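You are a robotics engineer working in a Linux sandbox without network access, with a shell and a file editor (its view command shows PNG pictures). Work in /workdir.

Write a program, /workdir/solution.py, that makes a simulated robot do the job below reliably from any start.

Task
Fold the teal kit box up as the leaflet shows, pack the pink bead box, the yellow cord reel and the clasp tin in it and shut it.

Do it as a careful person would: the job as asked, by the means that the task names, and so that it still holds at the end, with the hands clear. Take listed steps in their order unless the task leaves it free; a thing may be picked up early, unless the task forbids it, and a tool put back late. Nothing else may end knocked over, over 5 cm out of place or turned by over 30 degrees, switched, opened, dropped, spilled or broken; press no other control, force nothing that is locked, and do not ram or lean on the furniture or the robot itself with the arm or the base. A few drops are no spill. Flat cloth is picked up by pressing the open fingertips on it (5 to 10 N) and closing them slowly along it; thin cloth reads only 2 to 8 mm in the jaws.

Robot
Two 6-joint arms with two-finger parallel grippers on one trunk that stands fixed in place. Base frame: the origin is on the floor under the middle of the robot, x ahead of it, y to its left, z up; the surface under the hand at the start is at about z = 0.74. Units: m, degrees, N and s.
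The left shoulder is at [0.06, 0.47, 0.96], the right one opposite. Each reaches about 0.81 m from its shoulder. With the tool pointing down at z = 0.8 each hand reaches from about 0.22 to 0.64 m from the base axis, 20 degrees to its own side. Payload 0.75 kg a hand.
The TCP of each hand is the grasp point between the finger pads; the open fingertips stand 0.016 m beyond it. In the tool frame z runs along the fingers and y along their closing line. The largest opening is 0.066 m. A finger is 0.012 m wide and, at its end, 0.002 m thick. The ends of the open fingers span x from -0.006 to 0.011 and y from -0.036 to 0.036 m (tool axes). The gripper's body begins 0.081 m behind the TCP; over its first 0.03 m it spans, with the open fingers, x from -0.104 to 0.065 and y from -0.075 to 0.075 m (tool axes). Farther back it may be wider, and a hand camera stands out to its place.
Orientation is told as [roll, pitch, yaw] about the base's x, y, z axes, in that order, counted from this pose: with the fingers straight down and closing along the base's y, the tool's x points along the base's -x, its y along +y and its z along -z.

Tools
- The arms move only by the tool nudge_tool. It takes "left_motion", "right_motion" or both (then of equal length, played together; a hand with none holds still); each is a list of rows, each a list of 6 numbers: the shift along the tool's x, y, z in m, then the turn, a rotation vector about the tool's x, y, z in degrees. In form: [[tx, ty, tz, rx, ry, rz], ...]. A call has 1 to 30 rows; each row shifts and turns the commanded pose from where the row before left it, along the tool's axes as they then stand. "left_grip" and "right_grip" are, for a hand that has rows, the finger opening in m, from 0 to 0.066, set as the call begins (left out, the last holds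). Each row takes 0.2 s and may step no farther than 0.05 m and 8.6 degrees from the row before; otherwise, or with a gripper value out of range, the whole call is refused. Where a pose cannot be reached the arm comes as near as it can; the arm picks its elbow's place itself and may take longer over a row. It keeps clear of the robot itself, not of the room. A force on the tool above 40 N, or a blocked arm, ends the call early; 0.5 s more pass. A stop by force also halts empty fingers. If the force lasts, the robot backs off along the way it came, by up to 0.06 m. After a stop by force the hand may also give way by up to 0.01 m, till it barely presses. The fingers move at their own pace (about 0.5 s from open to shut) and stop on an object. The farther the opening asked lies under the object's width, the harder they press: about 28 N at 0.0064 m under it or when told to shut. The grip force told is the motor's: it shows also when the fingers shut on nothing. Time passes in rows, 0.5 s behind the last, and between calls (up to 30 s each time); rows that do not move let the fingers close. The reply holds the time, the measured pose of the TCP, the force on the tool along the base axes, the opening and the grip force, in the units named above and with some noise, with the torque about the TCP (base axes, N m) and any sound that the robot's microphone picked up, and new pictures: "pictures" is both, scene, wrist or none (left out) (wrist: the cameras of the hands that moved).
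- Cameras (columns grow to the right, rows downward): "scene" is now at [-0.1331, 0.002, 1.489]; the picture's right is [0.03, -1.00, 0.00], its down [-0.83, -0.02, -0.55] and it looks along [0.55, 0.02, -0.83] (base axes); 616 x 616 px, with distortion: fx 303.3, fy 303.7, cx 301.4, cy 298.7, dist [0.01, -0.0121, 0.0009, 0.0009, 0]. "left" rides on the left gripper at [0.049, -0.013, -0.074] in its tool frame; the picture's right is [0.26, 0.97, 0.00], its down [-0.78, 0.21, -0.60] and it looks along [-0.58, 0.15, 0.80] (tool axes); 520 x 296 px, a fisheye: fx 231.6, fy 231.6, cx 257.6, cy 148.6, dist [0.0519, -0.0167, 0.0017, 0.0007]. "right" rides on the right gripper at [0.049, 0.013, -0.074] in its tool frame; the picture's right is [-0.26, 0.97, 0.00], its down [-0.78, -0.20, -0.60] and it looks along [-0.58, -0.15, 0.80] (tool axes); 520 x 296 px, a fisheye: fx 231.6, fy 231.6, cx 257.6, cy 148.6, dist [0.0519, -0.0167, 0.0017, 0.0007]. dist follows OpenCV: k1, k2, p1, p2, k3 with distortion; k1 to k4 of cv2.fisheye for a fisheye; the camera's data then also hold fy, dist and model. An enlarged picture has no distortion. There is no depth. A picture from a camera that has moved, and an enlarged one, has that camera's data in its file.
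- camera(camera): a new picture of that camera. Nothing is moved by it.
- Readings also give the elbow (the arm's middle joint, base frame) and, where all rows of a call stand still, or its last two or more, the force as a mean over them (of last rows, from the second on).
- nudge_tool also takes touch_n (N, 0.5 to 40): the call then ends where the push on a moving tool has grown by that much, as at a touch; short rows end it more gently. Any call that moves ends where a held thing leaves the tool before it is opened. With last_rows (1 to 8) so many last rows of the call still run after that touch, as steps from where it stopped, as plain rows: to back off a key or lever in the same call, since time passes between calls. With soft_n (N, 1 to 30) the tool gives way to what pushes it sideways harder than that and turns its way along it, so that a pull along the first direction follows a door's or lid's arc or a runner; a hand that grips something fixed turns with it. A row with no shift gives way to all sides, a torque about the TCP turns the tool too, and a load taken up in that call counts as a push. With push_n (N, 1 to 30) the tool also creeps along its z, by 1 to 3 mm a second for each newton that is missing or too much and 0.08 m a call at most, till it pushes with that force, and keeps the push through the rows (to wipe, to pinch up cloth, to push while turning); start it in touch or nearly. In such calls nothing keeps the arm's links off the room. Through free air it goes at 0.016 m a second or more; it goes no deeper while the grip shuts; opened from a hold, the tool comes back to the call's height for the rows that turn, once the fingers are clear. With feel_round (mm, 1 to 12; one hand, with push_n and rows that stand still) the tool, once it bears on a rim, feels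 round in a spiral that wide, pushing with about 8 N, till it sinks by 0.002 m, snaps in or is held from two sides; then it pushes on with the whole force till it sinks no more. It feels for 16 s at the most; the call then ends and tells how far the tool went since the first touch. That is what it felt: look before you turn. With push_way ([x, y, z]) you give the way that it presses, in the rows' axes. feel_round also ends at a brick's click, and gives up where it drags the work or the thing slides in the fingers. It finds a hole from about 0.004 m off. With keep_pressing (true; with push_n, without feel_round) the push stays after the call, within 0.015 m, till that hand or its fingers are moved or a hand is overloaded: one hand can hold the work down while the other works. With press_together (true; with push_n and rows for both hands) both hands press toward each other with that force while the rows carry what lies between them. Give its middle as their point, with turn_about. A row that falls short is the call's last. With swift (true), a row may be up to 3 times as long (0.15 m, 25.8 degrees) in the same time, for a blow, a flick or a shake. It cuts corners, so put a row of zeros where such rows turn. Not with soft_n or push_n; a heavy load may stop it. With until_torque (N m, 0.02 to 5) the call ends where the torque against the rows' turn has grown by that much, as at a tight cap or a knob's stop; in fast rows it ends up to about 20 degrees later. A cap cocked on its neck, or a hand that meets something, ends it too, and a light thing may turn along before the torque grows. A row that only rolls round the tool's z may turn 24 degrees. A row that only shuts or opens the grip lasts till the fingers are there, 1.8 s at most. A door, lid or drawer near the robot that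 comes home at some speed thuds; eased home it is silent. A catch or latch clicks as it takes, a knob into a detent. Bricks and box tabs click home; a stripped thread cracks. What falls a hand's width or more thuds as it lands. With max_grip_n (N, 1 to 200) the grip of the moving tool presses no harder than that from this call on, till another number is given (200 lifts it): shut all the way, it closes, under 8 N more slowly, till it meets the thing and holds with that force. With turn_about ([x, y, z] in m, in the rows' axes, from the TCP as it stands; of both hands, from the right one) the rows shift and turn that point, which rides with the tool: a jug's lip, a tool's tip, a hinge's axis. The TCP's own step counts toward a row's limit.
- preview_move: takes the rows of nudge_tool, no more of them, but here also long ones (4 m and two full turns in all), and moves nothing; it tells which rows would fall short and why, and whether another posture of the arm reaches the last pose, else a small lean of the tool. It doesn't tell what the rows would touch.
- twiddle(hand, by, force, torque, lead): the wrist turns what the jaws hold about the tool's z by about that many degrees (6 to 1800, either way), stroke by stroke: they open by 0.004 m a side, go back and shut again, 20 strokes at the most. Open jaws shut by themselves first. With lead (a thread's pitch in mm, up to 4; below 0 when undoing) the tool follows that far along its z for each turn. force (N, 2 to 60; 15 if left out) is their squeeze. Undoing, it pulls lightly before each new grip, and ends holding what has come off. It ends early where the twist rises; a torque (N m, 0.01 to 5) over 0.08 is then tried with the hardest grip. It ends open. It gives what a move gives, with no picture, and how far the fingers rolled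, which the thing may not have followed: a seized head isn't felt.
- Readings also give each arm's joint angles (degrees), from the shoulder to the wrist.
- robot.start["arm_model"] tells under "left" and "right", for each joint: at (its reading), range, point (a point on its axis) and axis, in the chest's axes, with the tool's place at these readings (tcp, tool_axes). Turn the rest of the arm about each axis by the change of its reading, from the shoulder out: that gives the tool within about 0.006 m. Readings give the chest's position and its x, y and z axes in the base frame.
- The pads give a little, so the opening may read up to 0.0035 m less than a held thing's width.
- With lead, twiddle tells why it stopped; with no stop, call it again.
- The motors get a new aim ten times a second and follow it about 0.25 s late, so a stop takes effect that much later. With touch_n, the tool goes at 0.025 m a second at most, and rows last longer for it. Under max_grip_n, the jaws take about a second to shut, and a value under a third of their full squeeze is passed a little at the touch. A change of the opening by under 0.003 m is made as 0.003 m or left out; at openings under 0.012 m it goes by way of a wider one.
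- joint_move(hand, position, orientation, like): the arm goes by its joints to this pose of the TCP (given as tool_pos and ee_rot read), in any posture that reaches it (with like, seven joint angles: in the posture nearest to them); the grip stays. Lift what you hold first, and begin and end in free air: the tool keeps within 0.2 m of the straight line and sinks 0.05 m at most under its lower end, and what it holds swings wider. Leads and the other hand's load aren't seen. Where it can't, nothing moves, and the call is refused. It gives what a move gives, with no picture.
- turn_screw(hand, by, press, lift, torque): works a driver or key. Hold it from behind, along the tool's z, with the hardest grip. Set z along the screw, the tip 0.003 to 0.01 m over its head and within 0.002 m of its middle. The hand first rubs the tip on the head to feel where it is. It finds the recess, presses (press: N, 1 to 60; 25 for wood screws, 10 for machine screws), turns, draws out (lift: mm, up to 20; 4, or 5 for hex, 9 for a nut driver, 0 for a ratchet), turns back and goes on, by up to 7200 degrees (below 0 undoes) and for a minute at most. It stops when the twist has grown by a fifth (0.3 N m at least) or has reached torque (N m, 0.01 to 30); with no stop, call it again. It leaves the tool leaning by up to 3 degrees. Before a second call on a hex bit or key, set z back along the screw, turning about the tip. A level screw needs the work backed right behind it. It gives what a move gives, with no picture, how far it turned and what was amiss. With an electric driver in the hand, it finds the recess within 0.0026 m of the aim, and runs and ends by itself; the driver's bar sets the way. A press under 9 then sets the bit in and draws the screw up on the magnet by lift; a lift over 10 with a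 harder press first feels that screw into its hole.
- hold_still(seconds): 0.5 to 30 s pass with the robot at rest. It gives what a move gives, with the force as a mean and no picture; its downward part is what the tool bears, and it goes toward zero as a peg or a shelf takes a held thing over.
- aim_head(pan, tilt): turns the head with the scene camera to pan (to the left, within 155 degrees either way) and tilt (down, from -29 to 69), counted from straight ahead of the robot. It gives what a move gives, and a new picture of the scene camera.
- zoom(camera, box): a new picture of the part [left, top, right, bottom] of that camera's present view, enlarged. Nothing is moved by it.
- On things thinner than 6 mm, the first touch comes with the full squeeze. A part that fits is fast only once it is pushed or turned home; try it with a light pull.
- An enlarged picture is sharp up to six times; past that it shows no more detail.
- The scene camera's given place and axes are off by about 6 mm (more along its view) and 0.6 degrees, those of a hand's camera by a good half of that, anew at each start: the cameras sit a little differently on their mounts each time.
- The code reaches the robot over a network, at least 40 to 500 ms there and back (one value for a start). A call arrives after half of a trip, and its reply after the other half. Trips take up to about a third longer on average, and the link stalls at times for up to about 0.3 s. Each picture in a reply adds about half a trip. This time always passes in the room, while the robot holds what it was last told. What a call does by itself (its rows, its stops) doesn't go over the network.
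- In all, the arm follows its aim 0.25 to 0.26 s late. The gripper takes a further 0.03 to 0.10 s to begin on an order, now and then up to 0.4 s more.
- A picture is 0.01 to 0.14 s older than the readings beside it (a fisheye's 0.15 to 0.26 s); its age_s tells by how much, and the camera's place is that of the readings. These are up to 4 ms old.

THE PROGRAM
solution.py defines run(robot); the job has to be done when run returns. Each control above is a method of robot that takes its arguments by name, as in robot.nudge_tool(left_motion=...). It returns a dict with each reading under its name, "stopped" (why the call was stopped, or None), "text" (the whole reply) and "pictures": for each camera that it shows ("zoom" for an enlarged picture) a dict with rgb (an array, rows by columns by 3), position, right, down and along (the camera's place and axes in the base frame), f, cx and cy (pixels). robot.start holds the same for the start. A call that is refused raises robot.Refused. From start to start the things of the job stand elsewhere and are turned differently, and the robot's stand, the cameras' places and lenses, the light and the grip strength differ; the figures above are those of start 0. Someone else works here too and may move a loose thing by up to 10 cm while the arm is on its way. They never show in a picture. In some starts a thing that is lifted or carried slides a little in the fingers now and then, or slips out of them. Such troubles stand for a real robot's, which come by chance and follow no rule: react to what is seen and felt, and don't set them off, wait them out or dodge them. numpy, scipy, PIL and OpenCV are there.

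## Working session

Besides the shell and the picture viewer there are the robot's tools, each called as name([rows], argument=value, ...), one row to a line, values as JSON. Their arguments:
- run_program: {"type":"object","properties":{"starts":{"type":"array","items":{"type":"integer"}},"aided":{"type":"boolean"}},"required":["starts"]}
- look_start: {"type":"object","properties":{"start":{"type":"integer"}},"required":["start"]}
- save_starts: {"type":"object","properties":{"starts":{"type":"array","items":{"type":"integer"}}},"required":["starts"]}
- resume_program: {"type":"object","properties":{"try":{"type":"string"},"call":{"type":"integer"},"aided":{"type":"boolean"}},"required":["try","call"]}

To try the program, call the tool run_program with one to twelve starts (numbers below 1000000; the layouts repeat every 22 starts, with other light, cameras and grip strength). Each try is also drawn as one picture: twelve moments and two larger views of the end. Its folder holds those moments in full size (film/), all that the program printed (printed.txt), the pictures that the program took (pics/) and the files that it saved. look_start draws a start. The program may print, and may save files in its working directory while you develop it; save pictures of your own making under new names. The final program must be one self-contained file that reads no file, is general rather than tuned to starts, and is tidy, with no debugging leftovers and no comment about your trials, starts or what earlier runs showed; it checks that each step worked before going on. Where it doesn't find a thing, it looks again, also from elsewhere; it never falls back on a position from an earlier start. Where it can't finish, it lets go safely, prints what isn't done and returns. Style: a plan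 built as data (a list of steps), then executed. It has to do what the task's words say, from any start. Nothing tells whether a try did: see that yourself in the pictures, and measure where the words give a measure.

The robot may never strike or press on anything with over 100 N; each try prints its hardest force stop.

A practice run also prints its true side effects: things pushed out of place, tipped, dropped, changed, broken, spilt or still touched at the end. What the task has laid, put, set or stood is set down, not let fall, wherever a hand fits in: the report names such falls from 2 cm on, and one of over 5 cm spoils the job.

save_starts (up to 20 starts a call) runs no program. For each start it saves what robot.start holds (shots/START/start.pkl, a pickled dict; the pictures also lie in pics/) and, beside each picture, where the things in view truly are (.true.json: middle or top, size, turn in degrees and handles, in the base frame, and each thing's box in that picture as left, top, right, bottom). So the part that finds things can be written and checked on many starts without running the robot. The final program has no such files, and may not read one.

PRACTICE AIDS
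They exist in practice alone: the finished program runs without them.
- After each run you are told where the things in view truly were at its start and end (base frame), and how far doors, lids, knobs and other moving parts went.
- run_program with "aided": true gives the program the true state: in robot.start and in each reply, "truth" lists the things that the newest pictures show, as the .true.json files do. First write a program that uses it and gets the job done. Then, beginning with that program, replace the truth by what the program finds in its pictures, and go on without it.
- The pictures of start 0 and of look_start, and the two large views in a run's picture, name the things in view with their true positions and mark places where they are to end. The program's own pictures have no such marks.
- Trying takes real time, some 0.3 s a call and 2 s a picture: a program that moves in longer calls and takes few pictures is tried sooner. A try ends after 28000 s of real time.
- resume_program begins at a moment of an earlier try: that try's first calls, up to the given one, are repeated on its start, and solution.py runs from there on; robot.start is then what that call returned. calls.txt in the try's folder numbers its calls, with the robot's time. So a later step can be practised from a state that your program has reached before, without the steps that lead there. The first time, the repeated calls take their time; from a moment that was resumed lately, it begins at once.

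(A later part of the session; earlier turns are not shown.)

```bash
cd /workdir; cat dev3/p3_sight.py dev3/p4_eyes.py
```

```text
CELL = 2.0
GROUND = np.stack(np.meshgrid(np.arange(100, 900, CELL), np.arange(-760, 760, CELL), [0.0], indexing="ij"), -1)[:, :, 0]
ITEMS = {"pink bead box": (70.0, 48.0, 20.0), "yellow cord reel": (50.0, 50.0, 19.0), "clasp tin": (46.0, 46.0, 18.0)}


class View:
    """A picture and the pose of its camera."""

    def __init__(self, picture):
        self.rgb = cv2.GaussianBlur(np.asarray(picture["rgb"], np.float32), (0, 0), 0.6)
        axes = np.column_stack([picture[key] for key in ("right", "down", "along")])
        self.pose = 1000 * np.array(picture["position"]), Rotation.from_matrix(axes).as_matrix()
        self.focal = np.array([picture["f"], picture.get("fy", picture["f"])])
        self.centre = np.array([picture["cx"], picture["cy"]])
        self.fisheye = picture["dist"] if picture.get("model") == "fisheye" else None
        self.teal = np.maximum(self.rgb[..., 1] - 1.15 * self.rgb[..., 0], -5)

    def pixels(self, points, pose=None):
        eye, axes = pose or self.pose
        seen = (points - eye) @ axes
        if self.fisheye is None:
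            return self.centre + self.focal * seen[..., :2] / np.maximum(seen[..., 2:], 1)
        off = np.maximum(np.hypot(seen[..., 0], seen[..., 1]), 1e-6)
        angle = np.minimum(np.arctan2(off, seen[..., 2]), 1.5)
        angle = angle * np.polyval(np.r_[self.fisheye[::-1], 1], angle**2)
        return self.centre + self.focal * seen[..., :2] * (angle / off)[..., None]

    def holds(self, pixels):
        return ((pixels > 3) & (pixels < np.array(self.teal.shape[::-1]) - 4)).all(-1)

    @staticmethod
    def sample(image, pixels):
        return cv2.remap(image, np.float32(pixels), None, cv2.INTER_LINEAR, borderMode=cv2.BORDER_REPLICATE)

    def drops(self, pixels, normals, reach):
        """How steeply the teal fades at steps of half a pixel along each normal."""
        steps = np.arange(-reach - 1, reach + 1.1, 0.5)
        profile = self.sample(self.teal, pixels[:, None] + steps[:, None] * normals[:, None])
        return steps[2:-2], (profile[:, :-4] - profile[:, 4:]) / (np.maximum(profile[:, :-4], 0) + 12)

    def edges(self, pixels, normals, reach):
        """The nearest place along each normal where teal ends, and whether there is one."""
        steps, drop = self.drops(pixels, normals, reach)
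        rows = np.arange(len(pixels))
        best = np.argmax(np.minimum(drop, 0.45) * (1 - 0.4 * abs(steps) / reach), 1)
        near = np.clip(best[:, None] + np.arange(-5, 6), 0, len(steps) - 1)
        profile = self.sample(self.teal, pixels[:, None] + steps[near][..., None] * normals[:, None])
        fall = np.maximum(-np.diff(profile), 0) ** 3 + 1e-9
        offset = (fall * (steps[near][:, 1:] - 0.25)).sum(1) / fall.sum(1)
        return pixels + offset[:, None] * normals, (drop[rows, best] > 0.28) & (profile.max(1) > 14)

    def from_above(self, height):
        """The picture laid on the ground grid, as masks of what it shows there."""
        pixels = self.pixels(GROUND + (TABLE + height) * UP)
        red, green, blue = np.moveaxis(self.sample(self.rgb, pixels) * self.holds(pixels)[..., None], -1, 0) + 1
        tint, warmth, teal = np.sqrt(red * blue) / green, red / blue, (red < 0.64 * np.minimum(green, blue * 1.1)) & (green > 20)
        greenish = (abs(tint - 0.86) < 0.07) & (abs(warmth - 1.03) < 0.2) & (green > 70)
        if greenish.sum() < 200:
            return dict.fromkeys(("teal", "table", "yellow", "other", "pink"), np.zeros_like(teal))
        tint, warmth = tint / np.median(tint[greenish]), warmth / np.median(warmth[greenish])
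        light = green / np.median(green[greenish])
        lit = light > 0.38
        yellow = lit & (warmth > 1.5) & (tint < 1)
        return {"teal": teal, "table": (light > 0.2) & (abs(tint - 1) < 0.07) & (abs(warmth - 1) < 0.3), "yellow": yellow,
                "other": lit & (tint > 1.075) | yellow, "pink": lit & (tint > 1.25)}


def align(views, setting, start, spread, reaches, panels=None):
    """Tunes the numbers from which `setting` makes a box and the views' poses, till its edges lie on theirs.

    Returns the numbers and the share of each view's expected edges that fit."""
    numbers, blank = np.array(start, float), Box.blank
    for reach in reaches:
        box, poses = setting(numbers)
        matches, expected = [], []
        for view, pose in zip(views, poses):
            chosen, normals = box.borders(view, pose, panels)
            expected.append(max(len(chosen), 1))
            found, good = view.edges(box.pixels(view, pose, chosen), normals, reach) if len(chosen) else (normals, [])
            matches.append((chosen[good], normals[good], found[good]))

        def misses(values):
            moved, places = setting(values)
            points = moved.carry(blank.owner, blank.points)
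            return np.concatenate([((view.pixels(points[chosen], place) - found) * normals).sum(1)
                                   for view, place, (chosen, normals, found) in zip(views, places, matches)])

        miss = misses(numbers)
        slopes = np.column_stack([(misses(numbers + step) - miss) / 0.02 for step in 0.02 * np.eye(len(numbers))])
        change = np.zeros(len(numbers))
        for scale in np.geomspace(reach, max(0.2 * reach, 0.7), 5):
            weights = 0.2 / (1 + ((miss + slopes @ change) / scale) ** 2) ** 2
            firmness = slopes.T @ (slopes * weights[:, None]) + np.diag(1 / spread**2)
            change = -np.linalg.solve(firmness, slopes.T @ (weights * miss) + (numbers - start) / spread**2)
        numbers += change
    fits = np.split(abs(miss + slopes @ change) < 1.3, np.cumsum([len(match[0]) for match in matches])[:-1])
    return numbers, np.array([fit.sum() for fit in fits]) / expected


def agreement(box, views, panels):
    """How well these panels' edges lie on edges in the views."""
    total = 0.0
    for view in views:
        chosen, normals = box.borders(view, view.pose, panels)
        if len(chosen):
            total += (np.clip(view.drops(box.pixels(view, view.pose, chosen), normals, 2)[1].max(1), 0, 0.5) - 0.12).sum()
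    return total


def shadow(box, eye):
    """The cells of the ground grid that the box covers, seen from `eye`."""
    mask = np.zeros(GROUND.shape[:2], np.uint8)
    for outline in box.outlines():
        spots = eye + (outline - eye) * (TABLE - eye[2]) / (outline[:, 2:] - eye[2])
        cv2.fillPoly(mask, [np.int32(np.round((spots - GROUND[0, 0])[:, 1::-1] / CELL))], 1)
    return mask


def largest(mask):
    _, labels, stats, _ = cv2.connectedComponentsWithStats(np.uint8(mask))
    return labels == 1 + np.argmax(np.r_[stats[1:, cv2.CC_STAT_AREA], 0])


def shown(box, view, panel):
    """The share of a panel's cut edges that a view shows where they should be."""
    chosen, normals = box.borders(view, view.pose, [NAMES.index(panel)])
    cut = Box.blank.cut[chosen]
    return view.edges(box.pixels(view, view.pose, chosen[cut]), normals[cut], 4)[1].mean() if cut.any() else 0.0


def locate(boxes, view):
    """Of boxes that differ in turn and folding, the one that covers the teal in the view best, in that place."""
    ground = view.from_above(0)
    votes = np.float32(ground["teal"]) - ground["table"] - 0.5 * ground["other"]
    best = 0.0, None
    for box in boxes:
        mask = shadow(box.placed(450, 0, box.turn), view.pose[0])
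        score = fftconvolve(votes, mask[::-1, ::-1], "same")
        peak = np.unravel_index(np.argmax(score), score.shape)
        if score[peak] > max(best[0], 0.35 * mask.sum()):
            best = score[peak], box.placed(*(GROUND[peak][:2] - CELL - [50, 0]), box.turn)
    if not best[0]:
        raise Trouble("the box is not in view")
    return best[1]


def footprint(name, turn, margin):
    """The cells that a thing covers, with a margin round it, about its middle."""
    length, width, _ = ITEMS[name]
    x, y, _ = np.moveaxis((GROUND[:61, :61] - GROUND[30, 30]) @ rz(turn), -1, 0)
    return (np.hypot(x, y) if length == width else np.maximum(abs(x) - (length - width) / 2, abs(y))) < width / 2 + margin


def share(mask, shape):
    """For every cell: how much of the shape, laid about that cell, the mask fills."""
    return cv2.filter2D(np.float32(mask), -1, np.float32(shape) / shape.sum(), borderType=cv2.BORDER_CONSTANT)


def find_items(view):
    """The middle and the turn of each thing to pack whose top the view shows, with free ground round it."""
    tops, ground, found, eye = view.from_above(19.5), view.from_above(0), {}, view.pose[0]
    steep = np.linalg.norm((GROUND - eye)[..., :2], axis=2) < 1.5 * (eye[2] - TABLE)
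    free = tops["table"] | tops["teal"] | ground["table"] | ground["teal"]
    solid = cv2.morphologyEx(np.uint8(tops["other"]), cv2.MORPH_CLOSE, np.ones((4, 4))) > 0
    yellow, pink = (share(tops[colour], footprint("clasp tin", 0, 0)) for colour in ("yellow", "pink"))
    for name, coloured, best in (("yellow cord reel", yellow > 0.35, 1.4),
                                 ("pink bead box", (pink > 0.08) & (yellow < 0.1), 1.45),
                                 ("clasp tin", (pink < 0.04) & (yellow < 0.1), 1.72)):
        taken = False
        for turn in range(0, 180, 4 if ITEMS[name][0] > ITEMS[name][1] else 180):
            rim = footprint(name, turn, 7) & ~footprint(name, turn, 1)
            score = (share(solid, footprint(name, turn, -1)) + share(free, rim)) * (coloured & steep)
            if score.max() > best:
                best, peak = score.max(), np.unravel_index(np.argmax(score), score.shape)
                found[name] = GROUND[peak] + TABLE * UP, float(turn)
                taken = share(score == best, footprint(name, turn, 5)) > 1e-4
        solid, free = solid > taken, free | taken
    return found


def table_bounds(view):
    """The table's near edge straight ahead, the leaflet's foot beyond it, and the foot's two ends."""
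    ground = view.from_above(0)
    free = largest(cv2.morphologyEx(np.uint8(ground["table"] | ground["teal"]), cv2.MORPH_CLOSE, np.ones((3, 3))))
    x, y = GROUND[:, 0, 0], GROUND[0, :, 1]
    near = np.percentile(x[free[:, abs(y) < 220].argmax(0)], 75)
    leaflet = largest(ground["other"] & ((x > near + 200) & (x < near + 440))[:, None] & (abs(y) < 420))
    if not leaflet.any():
        return near, x[-1], (0, 0)
    foot = np.percentile(x[leaflet.argmax(0)][leaflet.any(0)], 20)
    return near, foot, y[leaflet[x < foot + 30].any(0)][[0, -1]]
FINGER_CORNERS = np.array([[7.7, -34.0, 16.9], [7.7, 34.0, 16.9]])


def corrected(pose, change):
    return pose[0] + pose[1] @ change[:3], pose[1] @ turn_of(change[3:])


class Eyes:
    """The cameras and their calibration."""

    def __init__(self, rig):
        self.rig, self.robot = rig, rig.robot
        self.wide = View(self.robot.aim_head(pan=0, tilt=54)["pictures"]["scene"])
        self.head = np.zeros(6)
        self.lenses = {arm: View(self.robot.start["pictures"][arm.name]) for arm in rig.arms.values()}
        self.mounts = {arm: ((lens.pose[0] - arm.told[0]) @ arm.told[1], arm.told[1].T @ lens.pose[1])
                       for arm, lens in self.lenses.items()}

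    def hand_camera(self, arm, q, way, cal):
        place, axes = arm.pose(q - way * cal[18:], cal)
        return corrected((place + axes @ self.mounts[arm][0], axes @ self.mounts[arm][1]), cal[6:12])

    def scene(self, points, margin=8):
        """An enlarged picture from the head that takes in these points."""
        pixels, size = self.wide.pixels(np.array(points)), len(self.wide.teal)
        half = min(np.ptp(pixels, axis=0).max() / 2 + margin, size / 2)
        middle = np.clip((pixels.min(0) + pixels.max(0)) / 2, half, size - half)
        frame = [int(v) for v in np.r_[middle - half, middle + half]]
        view = View(self.robot.zoom(camera="scene", box=frame)["pictures"]["zoom"])
        view.pose = corrected(view.pose, self.head)
        return view

    def table(self):
        return self.scene([[x, y, TABLE] for x in (260, 760) for y in (-600, 600)], 0)

    def wrist(self, arm):
        view = View(self.robot.camera(camera=arm.name)["pictures"][arm.name])
        view.pose = self.hand_camera(arm, arm.q, arm.way, arm.cal)
        return view

    def mount_error(self, arm, views):
        """How far a hand's camera sits from its given place, told by where its views show the open fingertips."""
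        lens, mount, corners = self.lenses[arm], self.mounts[arm], []
        fingers = np.sort([view.rgb[..., 1] for view in views], 0)[-2]
        window = np.stack(np.meshgrid(*[np.arange(-34, 34, 0.25)] * 2), -1)
        for corner in FINGER_CORNERS:
            middle, beyond = lens.pixels(np.array([corner, corner + [1, -0.4 * np.sign(corner[1]), 0.4]]), mount)
            patch = View.sample(fingers, middle + window)
            dark = window[largest(patch < np.percentile(patch, [5, 70]).mean())]
            corners.append(middle + dark[np.argmax(dark @ (beyond - middle))])
        fit = least_squares(lambda shift: (lens.pixels(FINGER_CORNERS, corrected(mount, np.r_[shift, 0, 0, 0])) - corners).ravel(),
                            np.zeros(3))
        if abs(fit.fun).max() > 3:
            raise Trouble(f"the {arm.name} camera does not show its fingertips")
        return fit.x

    def calibrate(self, box, scene, shots):
        """Finds the errors of the arms and cameras from pictures (arm, joints, their last way, view) of the flat blank."""
        arms = list(self.rig.arms.values())

        def setting(numbers):
            cals = dict(zip(arms, numbers[9:].reshape(2, -1)))
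            poses = [self.hand_camera(arm, q, way, cals[arm]) for arm, q, way, _ in shots]
            return box.placed(*numbers[:3]), [corrected(scene.pose, numbers[3:9])] + poses

        per_arm = np.repeat([1.0, 2.5, 0.2, 0.3, 4.0, 0.4, 0.15, 0.3], 3)
        spread = np.r_[20, 20, 2, 6, 6, 10, 0.6, 0.6, 0.6, per_arm, per_arm]
        start = np.r_[box.state[:3], np.zeros(len(spread) - 3)]
        for arm, cal in zip(arms, start[9:].reshape(2, -1)):
            cal[6:9] = self.mount_error(arm, [shot[-1] for shot in shots if shot[0] is arm])
        numbers, fits = align([scene] + [shot[-1] for shot in shots], setting, start, spread, (40, 25, 14, 7, 4, 2.5, 2.5))
        self.head = numbers[3:9]
        for arm, cal in zip(arms, numbers[9:].reshape(2, -1)):
            arm.cal = cal
        return box.placed(*numbers[:3]), fits

    def find_box(self, box, view, doubt, foldings=({},)):
        """Searches a view for the box, turned by up to `doubt` degrees, then measures its place in a closer one."""
        rough = locate([box.folded(angles).placed(0, 0, box.turn + turn)
                        for turn in range(-doubt, doubt + 1, 8) for angles in foldings], view)
        view = self.scene(np.vstack(rough.outlines()))
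        numbers = align([view], lambda place: (rough.placed(*place), [view.pose]), rough.state[:3],
                        np.array([20, 20, 5.0]), (20, 10, 5, 3))[0]
        return rough.placed(*numbers), view

    def track(self, box, moved, arm=None):
        """Measures the box anew. `moved` gives, for the panels that were worked on, the range their angle may be in."""
        views = [self.scene(np.vstack(box.outlines()), 12)] + ([self.wrist(arm)] if arm else [])
        poses = [view.pose for view in views]
        worked = [index for panel in moved for index in carried(panel)]
        still = [index for index in range(len(NAMES)) if index not in worked]
        place = align(views, lambda place: (box.placed(*place), poses), box.state[:3], np.array([15, 15, 3.0]),
                      (24, 12, 5), still)[0]
        box = box.placed(*place)
        if moved:
            trials = itertools.product(*(np.arange(low, high + 1, 3.0) for low, high in moved.values()))
            box = max((box.folded(dict(zip(moved, angles))) for angles in trials),
                      key=lambda trial: agreement(trial, views, worked))

        def setting(numbers):
            return (box.placed(*numbers[:3]).folded(dict(zip(moved, numbers[9:]))),
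                    poses[:1] + [corrected(pose, numbers[3:9]) for pose in poses[1:]])

        start = np.r_[place, np.zeros(6), [box[panel] for panel in moved]]
        spread = np.r_[5, 5, 2, 0.6, 0.6, 0.6, 0.15, 0.15, 0.15, [4.0] * len(moved)]
        numbers, fits = align(views, setting, start, spread, (11, 6, 3, 2))
        if fits.max() < 0.2:
            raise Trouble("the box is not where it was")
        return setting(numbers)[0]
```

```bash
cd /workdir; cat dev3/p5_job.py
```

```text
LEAFLET_LEAN = 18.0
ASIDE = 90.0, 52.0  # the floor's distance toward the front wall's arm, before and after the front ears are in
ELBOW_ROOM = {1: (330, 163), 0: (358, 140), -1: (382, 124)}  # the floor's least distances from robot and leaflet
DRAG_SPOTS = (15, -245), (70, -180), (120, -120), (180, -60)  # where along the box two fingers may press to slide it
HAND_POINTS = np.array([[4, -33, 16], [4, 33, 16], [-40, -78, -74], [-40, 78, -74], [25, -78, -74], [25, 78, -74],
                        [65, 0, -72], [-105, -25, -99], [-105, 25, -99], [-105, 0, -144], [0, 0, -230]], float)


def strain(arm, poses):
    """How awkward a run of poses is for an arm; infinite where it cannot be done."""
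    try:
        joints = np.array([arm.solve(pose) for pose in poses])
    except Trouble:
        return np.inf
    roll = joints[:, 5]
    return abs(roll).max() + 5 * max(0, 25 - joints[:, 4].min()) + 300 * (abs(np.diff(roll)) > 150).any()


def rearmost(pose):
    """How far ahead of the robot's middle the whole hand keeps in this pose."""
    return (pose[0] + HAND_POINTS @ pose[1].T)[:, 0].min()


def raised(arm, pose, height):
    """A pose with its fingertips lifted to a height, drawn toward the shoulder as far as the reach demands."""
    lift = max(0, TABLE + height - min((pose[0] + pose[1] @ [TIP_X, side, TIP_Z])[2] for side in (-33, 33)))
    for back in (0, 15, 30, 60, 100):
        above = pose[0] + lift * UP + back * unit((arm.shoulder - pose[0]) * [1, 1, 0]), pose[1]
        if strain(arm, [above]) < np.inf:
            return above
    raise Trouble(f"the {arm.name} arm cannot reach over its work")


def resting_place(arm):
    return np.array([330, -470 * arm.sign, 1000])


def at_work(arm):
    return np.linalg.norm(arm.pose()[0] - resting_place(arm)) > 30


class Job:
    """What is known of the work, and the moves that all steps share."""

    def __init__(self, robot):
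        self.rig = Rig(robot)
        self.eyes = Eyes(self.rig)
        self.arms = list(self.rig.arms.values())
        self.box = Box(np.zeros(len(NAMES) + 2))
        self.near, self.foot, self.ends = None, np.inf, (0, 0)
        self.front_arm, self.back_arm = self.arms
        self.flat, self.items, self.laden = {}, {}, None
        self.foldings = [{}]

    def headroom(self):
        return max(125, np.vstack(self.box.outlines())[:, 2].max() - TABLE + 30)

    def room(self, pose):
        """How far a hand in this pose keeps from the leaflet."""
        x, y, z = (pose[0] + HAND_POINTS @ pose[1].T).T
        ahead = self.foot + (z - TABLE) * sin(LEAFLET_LEAN) / cos(LEAFLET_LEAN) - x
        return np.max([ahead, self.ends[0] - y, y - self.ends[1]], 0).min()

    def rise(self, arm):
        now = arm.pose(arm.goal)
        above = raised(arm, now, self.headroom())
        if above[0][2] > now[0][2] + 8:
            self.rig.move(arm, [above], step=25, rest=0)

    def hover(self, arm, pose):
        self.rise(arm)
        self.rig.travel(arm, raised(arm, pose, self.headroom()))

    def approach(self, arm, pose, grip):
        self.hover(arm, pose)
        self.rig.settle(arm, pose, grip=grip, max_grip_n=200)

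    def park(self, *arms):
        for arm in arms:
            if at_work(arm):
                self.rise(arm)
                self.rig.travel(arm, (resting_place(arm), DOWN_POSE))

    def put_back(self, arm, way):
        """Takes a thing that is still held back along the way it came, and sets it down."""
        self.rig.wait(1)
        if arm.opening < 30:
            return
        reached = int(np.argmin([np.linalg.norm(place - arm.pose()[0]) for place, _ in way]))
        with contextlib.suppress(Trouble):
            self.rig.move(arm, way[reached::-1], step=15, turn=5, laden=True)
        place, axes = arm.pose(arm.goal)
        with contextlib.suppress(Trouble):
            self.rig.move(arm, [(place + (TABLE + 4 - arm.tip()[2]) * UP, axes)], step=8, touch_n=12, laden=True)

    def let_go(self):
        """Sets down what is carried, opens both hands and takes them out of the work."""
        if self.laden:
            self.put_back(*self.laden)
            self.laden = None
        for arm in self.arms:
            with contextlib.suppress(Trouble):
                self.rig.forget(arm)
                self.rig.move(arm, [arm.pose()], rest=3, grip=arm.opening + 18, max_grip_n=200)
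        for arm in sorted(self.arms, key=lambda arm: -arm.tip()[2]):
            with contextlib.suppress(Trouble):
                self.park(arm)

    def lookouts(self):
        """Views of the table: from the head with the arms aside, then from each hand at several places."""
        self.park(*self.arms)
        yield self.eyes.table()
        for arm in self.arms:
            for x, y, heading in ((330, 400, 0), (480, 400, 0), (400, 220, 40), (340, 60, 60)):
                lookout = np.array([x, -y * arm.sign, 960]), rz(heading * arm.sign) @ DOWN_POSE
                if self.room(lookout) > 40:
                    self.rig.travel(arm, lookout)
                    yield self.eyes.wrist(arm)
            self.park(arm)

    def find_box(self, doubt=48):
        for view in self.lookouts():
            with contextlib.suppress(Trouble):
                self.box, closer = self.eyes.find_box(self.box, view, doubt, self.foldings)
                return closer
        raise Trouble("the box is nowhere to be seen")

    def notice(self, view, *names):
        """Notes where a view shows these things; returns those that it does not show."""
        found = find_items(view)
        self.items.update({name: found[name] for name in names if name in found})
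        return [name for name in names if name not in found]

    def find_items(self, *names):
        for view in self.lookouts():
            names = self.notice(view, *names)
            if not names:
                return
        raise Trouble(f"the {names[0]} is nowhere to be seen")

    def look(self, moved=None, arm=None):
        self.box = self.eyes.track(self.box, moved or {}, arm)

    def span(self, end):
        """How far ahead the box may lie for work at its far (1) or near (-1) end, or between."""
        behind, beyond = ELBOW_ROOM[end]
        low = max(behind + 5 * min(self.rig.squeezes, 3), self.near + 92)
        return low, max(low + 8, self.foot - beyond)

    def home(self, end=0, aside=None):
        """The place and turn in which the box is best worked on."""
        low, high = self.span(end)
        margin = min(8, (high - low) / 2)
        x = np.clip(394, low + margin, high - margin)
        aside = aside or ASIDE[int(min(self.box[f"{side} front ear"] for side in ENDS.values()) > 70)]
        side = -self.front_arm.sign
        return np.array([x, aside * side, self.box.turn + (270 - 90 * side - self.box.turn) % 360 - 180])

    def press(self, arm, pose, force, grip=OPEN):
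        self.approach(arm, (pose[0] + 10 * UP, pose[1]), grip)
        self.rig.move(arm, [pose], step=4, rest=0)
        self.rig.move(arm, [pose], force=-force * UP)

    def hold(self, arm, y, lean):
        """Holds the box down with two open fingertips on its middle line, the hand leaning away from the floor."""
        outward = self.box.way(0, np.sign(y))
        axes = max((tool_axes(-outward * sin(lean) - UP * cos(lean), self.box.way(way, 0)) for way in (1, -1)),
                   key=lambda axes: axes[:, 0] @ outward)
        self.press(arm, tip_pose(self.box.at(0, y, THICK), axes), 18)

    def drag_path(self, arm, points):
        """The cost and the poses of leading a fingertip along these points, as upright as the reach allows."""
        options, outs = [], [unit((point - arm.shoulder) * [1, 1, 0]) for point in points]
        for lean in (8, 18, 28, 38):
            poses = [tip_pose(point, tool_axes(out * sin(lean) - UP * cos(lean), np.cross(UP, out)))
                     for point, out in zip(points, outs)]
            cramped = max(0, max(290 + 2 * lean, self.near + 40) - min(point[0] for point in points))
            options.append((strain(arm, poses + [(place + 60 * UP, axes) for place, axes in poses]) + lean + cramped, poses))
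        return min(options, key=lambda option: option[0])

    def lay(self, end=0, slack=1.0):
        """Slides the box home, under a finger of each hand; tells whether it had to."""
        for attempt in range(5):
            start, goal, (low, high) = self.box.state[:3], self.home(end), self.span(end)
            if low <= start[0] <= high and (abs(goal - start) < slack * np.array([12, 10, 3]) * (1 + attempt / 2)).all():
                return attempt > 0
            count = min(28, 4 + int((abs(goal - start) / [7, 7, 1.5]).max()))
            boxes = [self.box.placed(*place) for place in np.linspace(start, goal, count)]
            options = [{arm: self.drag_path(arm, [box.at(0, y, THICK) for box in boxes])
                        for arm, y in zip((self.front_arm, self.back_arm), spots)}
                       for spots in DRAG_SPOTS[:1 if self.box["far side"] > 4 else None]]
            best = min(options, key=lambda option: sum(cost for cost, _ in option.values()))
            paths = {arm: path for arm, (_, path) in best.items()}
            self.park(self.back_arm)
            for arm, path in paths.items():
                self.press(arm, path[0], 12, 0)
            self.rig.slide(paths, 12)
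            self.find_box()
        raise Trouble("the box does not slide into place")


def survey(job):
    """Finds the table's bounds and the blank, and gives each arm the end of the blank that is nearer to it."""
    job.park(*job.arms)
    job.near, job.foot, job.ends = table_bounds(job.eyes.table())
    scene = job.find_box(176)
    job.front_arm, job.back_arm = sorted(job.arms, key=lambda arm: arm.sign * job.box.way(0, 1)[1])
    return scene


def viewpoints(job, arm, count):
    """Joint angles, as unlike each other as can be, at which a hand's camera sees much of the blank."""
    edge = job.box.carry(Box.blank.owner, Box.blank.points)[Box.blank.cut][::12]
    joints = []
    for x, y, lean, spin in itertools.product((330, 390, 450), range(-60, 260, 60),
                                              ((0, 0), (32, 0), (-32, 0), (0, 32), (0, -32)), range(0, 360, 45)):
        pose = tip_pose(np.array([x, -y * arm.sign, TABLE + 95]), rx(lean[0]) @ ry(lean[1]) @ rz(spin) @ DOWN_POSE)
        if strain(arm, [pose]) > 150 or job.room(pose) < 70 or rearmost(pose) < 220:
            continue
        q, lens = arm.solve(pose), job.eyes.lenses[arm]
        camera = job.eyes.hand_camera(arm, q, 0, arm.cal)
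        seen = lens.holds(lens.pixels(edge, camera)) & (np.linalg.norm(edge - camera[0], axis=1) < 330)
        if q[1] < 58 and q[2] > 30 and q[4] > 22 and abs(q[3]) < 100 and seen.mean() > 0.4:
            joints.append(q)
    if not joints:
        raise Trouble(f"the {arm.name} hand cannot see the blank")
    chosen = joints[:1]
    for _ in range(count - 1):
        gaps = np.linalg.norm((np.array(joints)[:, None] - chosen) * [2, 2, 1.5, 1, 1.2, 0.6], axis=2).min(1)
        chosen.append(joints[np.argmax(gaps)])
    return sorted(chosen, key=lambda q: q[5])


def calibrate(job):
    """Finds the blank, then measures the arms and cameras against it."""
    scene, shots = survey(job), []
    for arm in job.arms:
        for q in viewpoints(job, arm, 14):
            job.rig.travel(arm, arm.pose(q))
            shots.append((arm, arm.q, arm.way, job.eyes.wrist(arm)))
        job.park(arm)
    before, _ = job.eyes.find_box(job.box, job.eyes.table(), 40)
    if (abs(before.state[:3] - job.box.state[:3]) > [3, 3, 1]).any():
        raise Trouble("the blank moved while it was being measured")
    job.box, fits = job.eyes.calibrate(job.box, scene, shots)
    if np.percentile(fits, 25) < 0.18:
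        raise Trouble("the pictures of the blank do not agree")
    job.near, job.foot, job.ends = table_bounds(job.eyes.table())
```

```bash
cd /workdir; ls runs/113_start201/pics/*.png | sed 's/.*\///' | sort -n | sed -n 30,56p | tr '\n' ' '; echo; sed -n 34,75p runs/113_start201/calls.txt | tr '\n' ';'; echo; ls runs/113_start215/pics/*.png | sed 's/.*\///' | sort -n | tail -22 | tr '\n' ' '; cat dev/v
```

```text
068_right.png 070_right.png 073_right.png 075_right.png 078_right.png 080_right.png 084_zoom.png 085_zoom.png 086_zoom.png 088_zoom.png 089_zoom.png 095_left.png 111_zoom.png 113_zoom.png 116_right.png 127_zoom.png 128_zoom.png 130_zoom.png 131_zoom.png 135_right.png 149_zoom.png 150_zoom.png 173_zoom.png 175_zoom.png 197_zoom.png 198_zoom.png 219_zoom.png 
34 52.1 s camera;35 53.7 s nudge_tool;36 56.8 s joint_move;37 60.0 s joint_move;38 60.4 s camera;39 63.0 s joint_move;40 63.4 s camera;41 66.2 s joint_move;42 66.6 s camera;43 69.2 s joint_move;44 69.6 s camera;45 72.0 s joint_move;46 72.5 s camera;47 74.8 s joint_move;48 75.2 s camera;49 78.2 s joint_move;50 78.7 s camera;51 80.9 s joint_move;52 81.4 s camera;53 83.7 s joint_move;54 84.1 s camera;55 86.3 s joint_move;56 86.8 s camera;57 89.3 s joint_move;58 89.8 s camera;59 92.4 s joint_move;60 92.9 s camera;61 95.8 s joint_move;62 96.3 s camera;63 99.1 s joint_move;64 99.5 s camera;65 101.1 s nudge_tool;66 104.2 s joint_move;67 104.6 s zoom;68 105.7 s zoom;69 109.5 s zoom;70 110.2 s zoom;71 112.0 s zoom;72 114.0 s joint_move;73 115.8 s nudge_tool;74 117.2 s nudge_tool;75 118.5 s nudge_tool;
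981_zoom.png 982_zoom.png 983_zoom.png 987_left.png 1001_zoom.png 1002_zoom.png 1003_zoom.png 1006_right.png 1018_zoom.png 1019_zoom.png 1020_zoom.png 1021_zoom.png 1025_right.png 1039_zoom.png 1040_zoom.png 1041_zoom.png 1042_zoom.png 1048_zoom.png 1062_zoom.png 1081_zoom.png 1097_zoom.png 1098_zoom.png #!/usr/bin/env python3
# dev/v cols width run:pic run:pic ...   -> tmp/a.png
import sys,glob,cv2,numpy as np
cols,W=int(sys.argv[1]),int(sys.argv[2]); ims=[]
for a in sys.argv[3:]:
    r,ps=a.split(':'); d=glob.glob('/workdir/runs/'+r)[0]
    for p in ps.split(','):
        if '-' in p:
            lo,hi=map(int,p.split('-')); fs=sorted([f for f in glob.glob(d+'/pics/*.png') if lo<=int(f.split('/')[-1].split('_')[0])<=hi],key=lambda f:int(f.split('/')[-1].split('_')[0]))
        else: fs=glob.glob(d+'/pics/%03d_*.png'%int(p)) if p.isdigit() else sorted(glob.glob(d+'/'+p))
        for f in fs:
            im=cv2.imread(f); im=cv2.resize(im,(W,int(W*im.shape[0]/im.shape[1])),interpolation=cv2.INTER_AREA); cv2.putText(im,r[-7:]+' '+f.split('/')[-1][:-4],(4,16),0,.5,(0,255,255),1); ims.append(im)
rows=[]
for i in range(0,len(ims),cols):
    g=ims[i:i+cols]; H=max(x.shape[0] for x in g); g=[np.pad(x,((0,H-x.shape[0]),(0,0),(0,0))) for x in g]
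    rows.append(np.pad(np.hstack(g),((0,0),(0,W*(cols-len(g))),(0,0))))
cv2.imwrite('/workdir/tmp/a.png',np.vstack(rows)); print(len(ims))
```

```bash
cd /workdir; dev/v 4 390 113_start201:113,116,127,128,130,135,149,150 113_start215:1003,1006,1018,1019,1020,1025,1039,1040; sed -n 92,125p runs/113_start201/calls.txt | tr '\n' ';'
```

```text
16
92 150.2 s nudge_tool;93 150.6 s camera;94 153.6 s nudge_tool;95 155.7 s nudge_tool;96 159.8 s nudge_tool;97 161.8 s hold_still;98 163.7 s nudge_tool;99 165.5 s nudge_tool;100 167.5 s nudge_tool;101 169.2 s joint_move;102 169.6 s zoom;103 170.7 s zoom;104 171.4 s zoom;105 173.4 s zoom;106 175.6 s joint_move;107 177.4 s nudge_tool;108 178.8 s nudge_tool;109 179.2 s camera;110 182.3 s nudge_tool;111 183.7 s nudge_tool;112 185.8 s nudge_tool;113 188.8 s nudge_tool;114 191.8 s nudge_tool;115 193.2 s nudge_tool;116 195.1 s nudge_tool;117 197.1 s nudge_tool;118 198.4 s nudge_tool;119 200.4 s nudge_tool;120 202.2 s joint_move;121 202.6 s zoom;122 204.6 s zoom;123 207.0 s joint_move;124 209.3 s nudge_tool;125 210.7 s nudge_tool;
```

View /workdir/tmp/a.png

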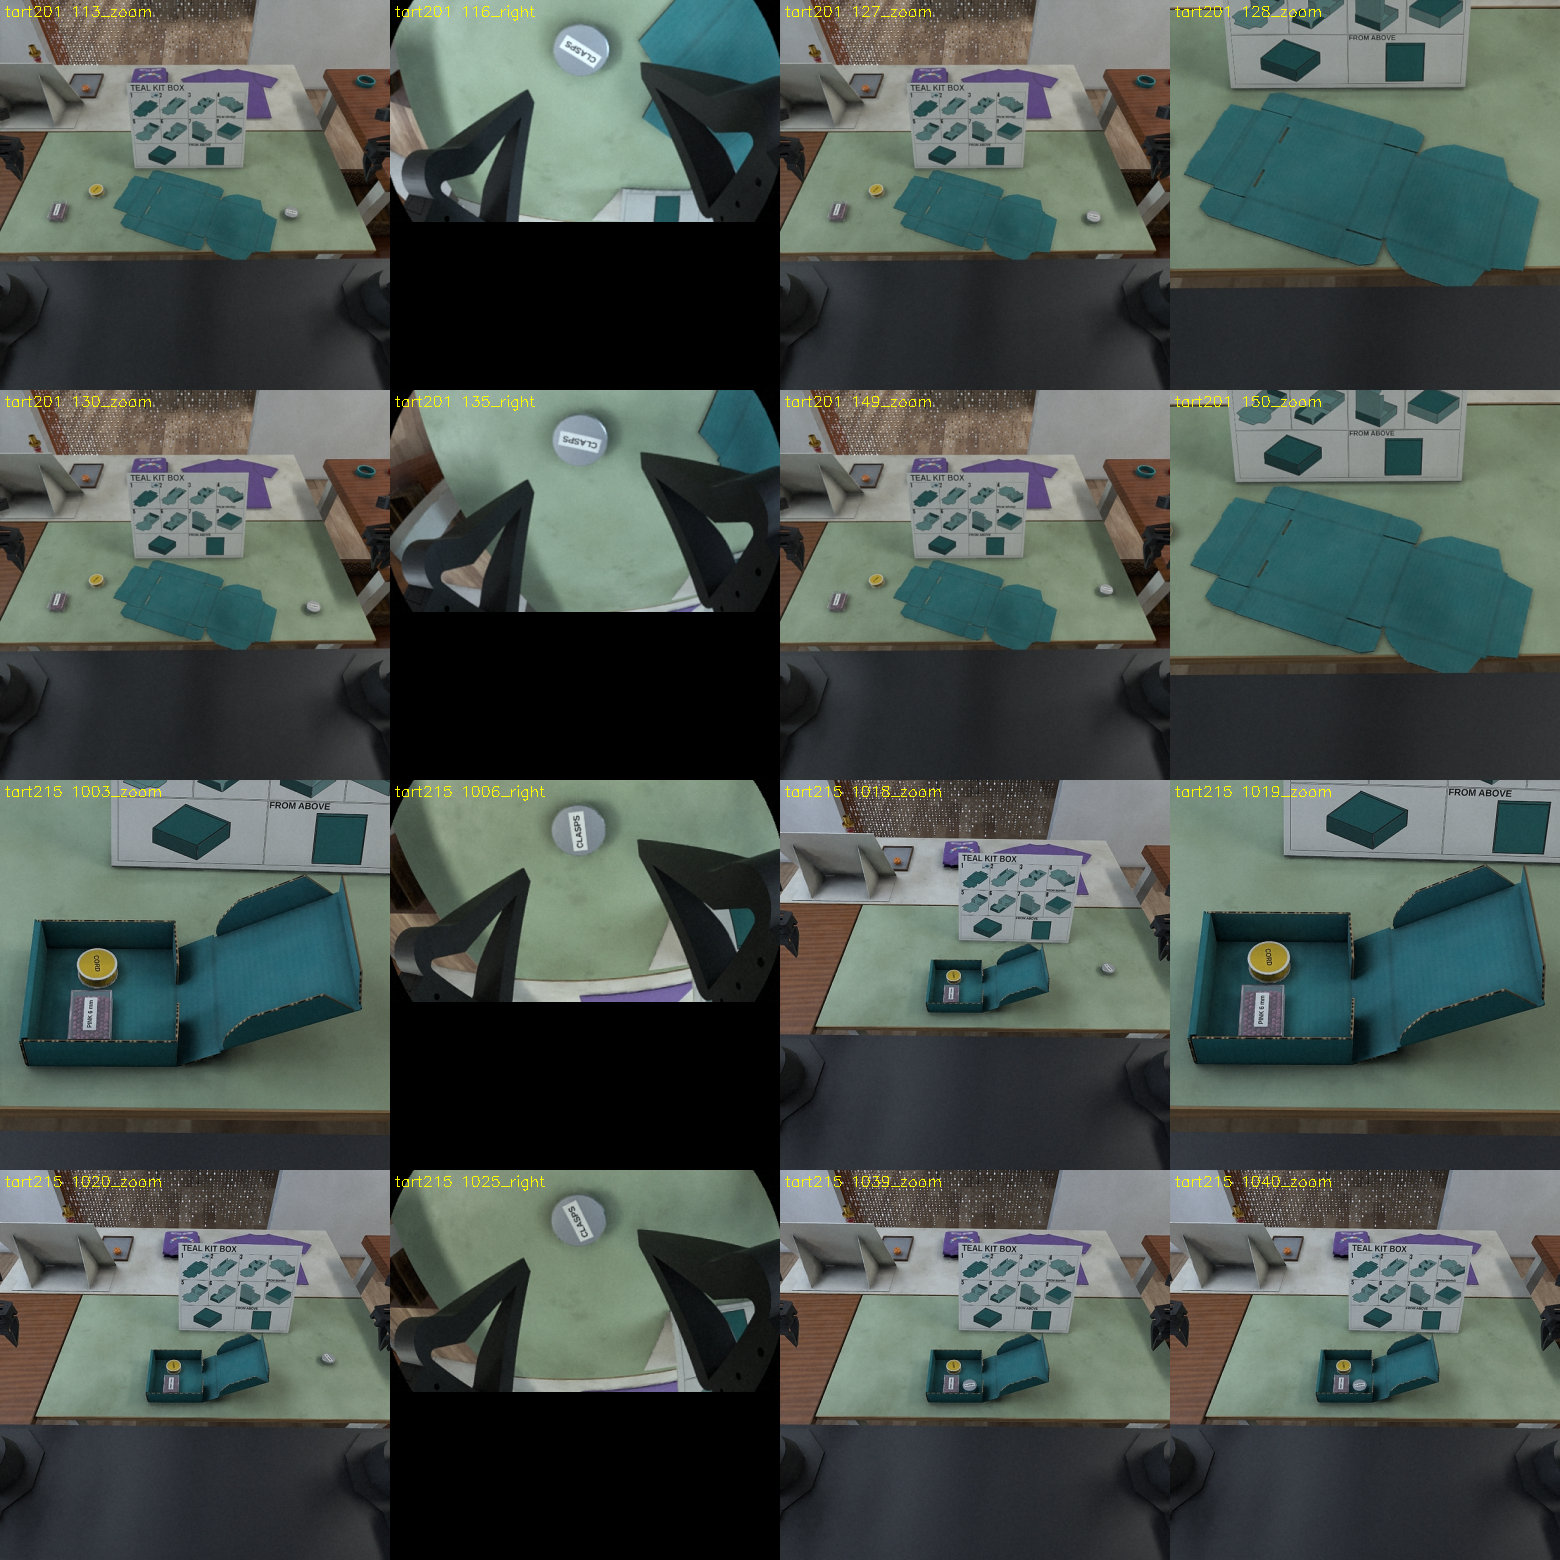

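run_program(starts=[220,221,223,224,225,227,232,233,234,237,239,240])

```text
start 220: the program ran to its end; ended at 1358 s after 1027 calls; force stops 0; side effects: none; picture: runs/114_start220/film.png
truly, at the start (base frame, m): teal kit box middle [0.422, 0.07, 0.741], turned 150.0 degrees; pink bead box middle [0.323, 0.322, 0.75], turned -119.0 degrees; teal kit box inside top [0.421, 0.068, 0.743], turned 150.0 degrees; yellow cord reel middle [0.531, 0.311, 0.75], turned -78.0 degrees; clasp tin middle [0.506, -0.431, 0.749], turned 104.0 degrees; teal kit box right front ear middle [0.38, 0.224, 0.741], turned to -0.0 degrees (shut 90.0, open 0.0); teal kit box inner wall middle [0.508, 0.219, 0.741], turned to -0.0 degrees (shut 90.0, open 0.0); teal kit box wall top middle [0.494, 0.194, 0.741], turned to -0.0 degrees (shut 90.0, open 0.0); teal kit box right lid wing middle [0.221, -0.074, 0.741], turned to 0.0 degrees (shut 90.0, open 0.0); teal kit box lid middle [0.312, -0.122, 0.741], turned to -0.0 degrees (shut 90.0, open 0.0); teal kit box front wall middle [0.479, 0.168, 0.741], turned to -0.0 degrees (shut 90.0, open 0.0); teal kit box right back ear middle [0.268, 0.029, 0.741], turned to 0.0 degrees (shut 90.0, open 0.0); teal kit box back wall middle [0.366, -0.028, 0.741], turned to -0.0 degrees (shut 90.0, open 0.0); teal kit box right side middle [0.324, 0.126, 0.741], turned to 0.0 degrees (shut 90.0, open 0.0); teal kit box lid flap middle [0.26, -0.212, 0.741], turned to 0.0 degrees (shut 90.0, open 0.0); teal kit box left lid wing middle [0.399, -0.176, 0.741], turned to 0.0 degrees (shut 90.0, open 0.0)
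truly, at the end (base frame, m): teal kit box middle [0.397, 0.058, 0.741], turned -179.0 degrees; teal kit box inside top [0.397, 0.056, 0.743], turned -179.0 degrees; yellow cord reel middle [0.44, 0.069, 0.753], turned -66.0 degrees; teal kit box wall top middle [0.395, 0.141, 0.794], turned to 93.9 degrees (shut 90.0, open 0.0); teal kit box right front ear middle [0.338, 0.14, 0.768], turned to 89.6 degrees (shut 90.0, open 0.0); teal kit box front wall middle [0.395, 0.144, 0.768], turned to 89.5 degrees (shut 90.0, open 0.0); teal kit box inner wall middle [0.395, 0.137, 0.768], turned to 85.3 degrees (shut 90.0, open 0.0); teal kit box lid flap middle [0.395, 0.133, 0.766], turned to 85.2 degrees (shut 90.0, open 0.0); resin bangle middle [0.53, -0.83, 0.889], turned 0.0 degrees; wooden rod middle [0.475, 0.83, 0.825], turned -90.0 degrees
truly, parts that move: teal kit box right front ear turns from 90 (shut) to 0 (open) degrees: -0 at the start, -3.4 to 165.9 on the way, 89.6 at the end; teal kit box inner wall turns from 90 (shut) to 0 (open) degrees: -0 at the start, -0 to 111.3 on the way, 85.3 at the end; teal kit box wall top turns from 90 (shut) to 0 (open) degrees: -0 at the start, -5 to 97.8 on the way, 93.9 at the end; teal kit box right lid wing turns from 90 (shut) to 0 (open) degrees: 0 at the start, 0 to 159.1 on the way, 88.4 at the end; teal kit box lid turns from 90 (shut) to 0 (open) degrees: -0 at the start, -1.5 to 94.6 on the way, 94.5 at the end; teal kit box front wall turns from 90 (shut) to 0 (open) degrees: -0 at the start, -2.1 to 90.9 on the way, 89.5 at the end; teal kit box right back ear turns from 90 (shut) to 0 (open) degrees: 0 at the start, -3.4 to 166.5 on the way, 89.5 at the end; teal kit box back wall turns from 90 (shut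) to 0 (open) degrees: -0 at the start, -0.6 to 90.5 on the way, 87.7 at the end
done: find and measure the blank
done: clear the work area
done: loosen the inner wall
done: fold the far side up
done: fold the near side up
done: set the far side upright
done: fold the front ears in
done: fold the back ears in
done: check that the work area is clear
done: fold the front wall up and lock the inner wall
done: fold the far wing up
done: fold the near wing up
done: fold the flap up
done: fold the back wall up
done: pack the pink bead box
done: pack the yellow cord reel
done: pack the clasp tin
trouble (shut the lid): the lid does not stay down between the sides
trouble (shut the lid): the lid does not stay down between the sides
trouble (shut the lid): the lid does not stay down between the sides
trouble (shut the lid): the lid does not stay down between the sides
not done: shut the lid

start 221: the program ran to its end; ended at 1660 s after 937 calls; force stops 0; side effects: none; picture: runs/114_start221/film.png
truly, at the start (base frame, m): teal kit box middle [0.351, -0.028, 0.741], turned -12.0 degrees; pink bead box middle [0.333, 0.405, 0.75], turned -164.0 degrees; teal kit box inside top [0.351, -0.026, 0.743], turned -12.0 degrees; yellow cord reel middle [0.632, 0.269, 0.75], turned -134.0 degrees; clasp tin middle [0.389, -0.368, 0.749], turned 93.0 degrees; teal kit box left side middle [0.24, -0.005, 0.741], turned to -0.0 degrees (shut 90.0, open 0.0); teal kit box left front ear middle [0.218, -0.116, 0.741], turned to -0.0 degrees (shut 90.0, open 0.0); teal kit box front wall middle [0.328, -0.139, 0.741], turned to -0.0 degrees (shut 90.0, open 0.0); teal kit box wall top middle [0.322, -0.168, 0.741], turned to -0.0 degrees (shut 90.0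, open 0.0); teal kit box inner wall middle [0.316, -0.197, 0.741], turned to -0.0 degrees (shut 90.0, open 0.0); teal kit box left back ear middle [0.263, 0.105, 0.741], turned to 0.0 degrees (shut 90.0, open 0.0); teal kit box back wall middle [0.374, 0.083, 0.741], turned to -0.0 degrees (shut 90.0, open 0.0); teal kit box right side middle [0.462, -0.051, 0.741], turned to -0.0 degrees (shut 90.0, open 0.0); teal kit box right front ear middle [0.439, -0.161, 0.741], turned to -0.0 degrees (shut 90.0, open 0.0); teal kit box right back ear middle [0.484, 0.06, 0.741], turned to 0.0 degrees (shut 90.0, open 0.0); teal kit box left lid wing middle [0.295, 0.213, 0.741], turned to 0.0 degrees (shut 90.0, open 0.0)
truly, at the end (base frame, m): teal kit box middle [0.398, -0.057, 0.741], turned 0.0 degrees; teal kit box inside top [0.398, -0.055, 0.743], turned 0.0 degrees; yellow cord reel middle [0.44, -0.068, 0.753], turned -114.0 degrees; resin bangle middle [0.48, -0.78, 0.889], turned 0.0 degrees; teal kit box wall top middle [0.398, -0.14, 0.794], turned to 91.7 degrees (shut 90.0, open 0.0); teal kit box left front ear middle [0.341, -0.141, 0.768], turned to 89.6 degrees (shut 90.0, open 0.0); teal kit box front wall middle [0.398, -0.144, 0.768], turned to 89.5 degrees (shut 90.0, open 0.0); teal kit box inner wall middle [0.398, -0.137, 0.768], turned to 87.5 degrees (shut 90.0, open 0.0); teal kit box lid flap middle [0.398, -0.132, 0.766], turned to 85.3 degrees (shut 90.0, open 0.0)
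truly, parts that move: teal kit box left side turns from 90 (shut) to 0 (open) degrees: -0 at the start, -0 to 144.1 on the way, 89.6 at the end; teal kit box left front ear turns from 90 (shut) to 0 (open) degrees: -0 at the start, -15.7 to 165.5 on the way, 89.6 at the end; teal kit box front wall turns from 90 (shut) to 0 (open) degrees: -0 at the start, -0.2 to 90.9 on the way, 89.5 at the end; teal kit box wall top turns from 90 (shut) to 0 (open) degrees: -0 at the start, -0 to 98 on the way, 91.7 at the end; teal kit box inner wall turns from 90 (shut) to 0 (open) degrees: -0 at the start, -0 to 111.1 on the way, 87.5 at the end; teal kit box left back ear turns from 90 (shut) to 0 (open) degrees: 0 at the start, -15.8 to 165.1 on the way, 89.5 at the end; teal kit box back wall turns from 90 (shut) to 0 (open) degrees: -0 at the start, -1.1 to 90.5 on the way, 87.7 at the end; teal kit box right side turns from 90 (shut) to 0 (open) degrees: -0 at the start, -0 to 152.4 on the way, 89.6 at the end
done: find and measure the blank
trouble (clear the work area): the pink bead box is not in the fingers
done: clear the work area
done: loosen the inner wall
done: fold the far side up
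done: fold the near side up
done: set the far side upright
done: fold the front ears in
done: fold the back ears in
done: check that the work area is clear
done: fold the front wall up and lock the inner wall
done: fold the far wing up
done: fold the near wing up
done: fold the flap up
done: fold the back wall up
done: pack the pink bead box
done: pack the yellow cord reel
done: pack the clasp tin
done: shut the lid

start 223: the program ran to its end; ended at 1359 s after 985 calls; force stops 0; side effects: none; picture: runs/114_start223/film.png
truly, at the start (base frame, m): teal kit box middle [0.427, 0.072, 0.741], turned 160.0 degrees; pink bead box middle [0.34, 0.351, 0.75], turned -2.0 degrees; teal kit box inside top [0.426, 0.07, 0.743], turned 160.0 degrees; yellow cord reel middle [0.49, 0.353, 0.75], turned -31.0 degrees; clasp tin middle [0.387, -0.326, 0.749], turned -109.0 degrees; teal kit box right front ear middle [0.36, 0.216, 0.741], turned to -0.0 degrees (shut 90.0, open 0.0); teal kit box inner wall middle [0.487, 0.233, 0.741], turned to -0.0 degrees (shut 90.0, open 0.0); teal kit box right lid wing middle [0.252, -0.103, 0.741], turned to 0.0 degrees (shut 90.0, open 0.0); teal kit box right back ear middle [0.282, 0.006, 0.741], turned to 0.0 degrees (shut 90.0, open 0.0); teal kit box wall top middle [0.477, 0.206, 0.741], turned to -0.0 degrees (shut 90.0, open 0.0); teal kit box back wall middle [0.387, -0.035, 0.741], turned to -0.0 degrees (shut 90.0, open 0.0); teal kit box lid middle [0.349, -0.136, 0.741], turned to 0.0 degrees (shut 90.0, open 0.0); teal kit box front wall middle [0.466, 0.178, 0.741], turned to -0.0 degrees (shut 90.0, open 0.0); teal kit box right side middle [0.321, 0.111, 0.741], turned to 0.0 degrees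 (shut 90.0, open 0.0); teal kit box lid flap middle [0.313, -0.233, 0.741], turned to 0.0 degrees (shut 90.0, open 0.0); teal kit box left lid wing middle [0.444, -0.175, 0.741], turned to 0.0 degrees (shut 90.0, open 0.0)
truly, at the end (base frame, m): teal kit box middle [0.401, 0.067, 0.741], turned -179.0 degrees; teal kit box inside top [0.401, 0.065, 0.743], turned -179.0 degrees; yellow cord reel middle [0.444, 0.078, 0.753], turned -20.0 degrees; resin bangle middle [0.53, -0.73, 0.889], turned 0.0 degrees; teal kit box wall top middle [0.4, 0.15, 0.794], turned to 92.8 degrees (shut 90.0, open 0.0); teal kit box right front ear middle [0.343, 0.149, 0.768], turned to 89.6 degrees (shut 90.0, open 0.0); teal kit box front wall middle [0.4, 0.154, 0.768], turned to 89.5 degrees (shut 90.0, open 0.0); teal kit box inner wall middle [0.4, 0.147, 0.768], turned to 86.4 degrees (shut 90.0, open 0.0); teal kit box lid flap middle [0.4, 0.142, 0.767], turned to 85.4 degrees (shut 90.0, open 0.0)
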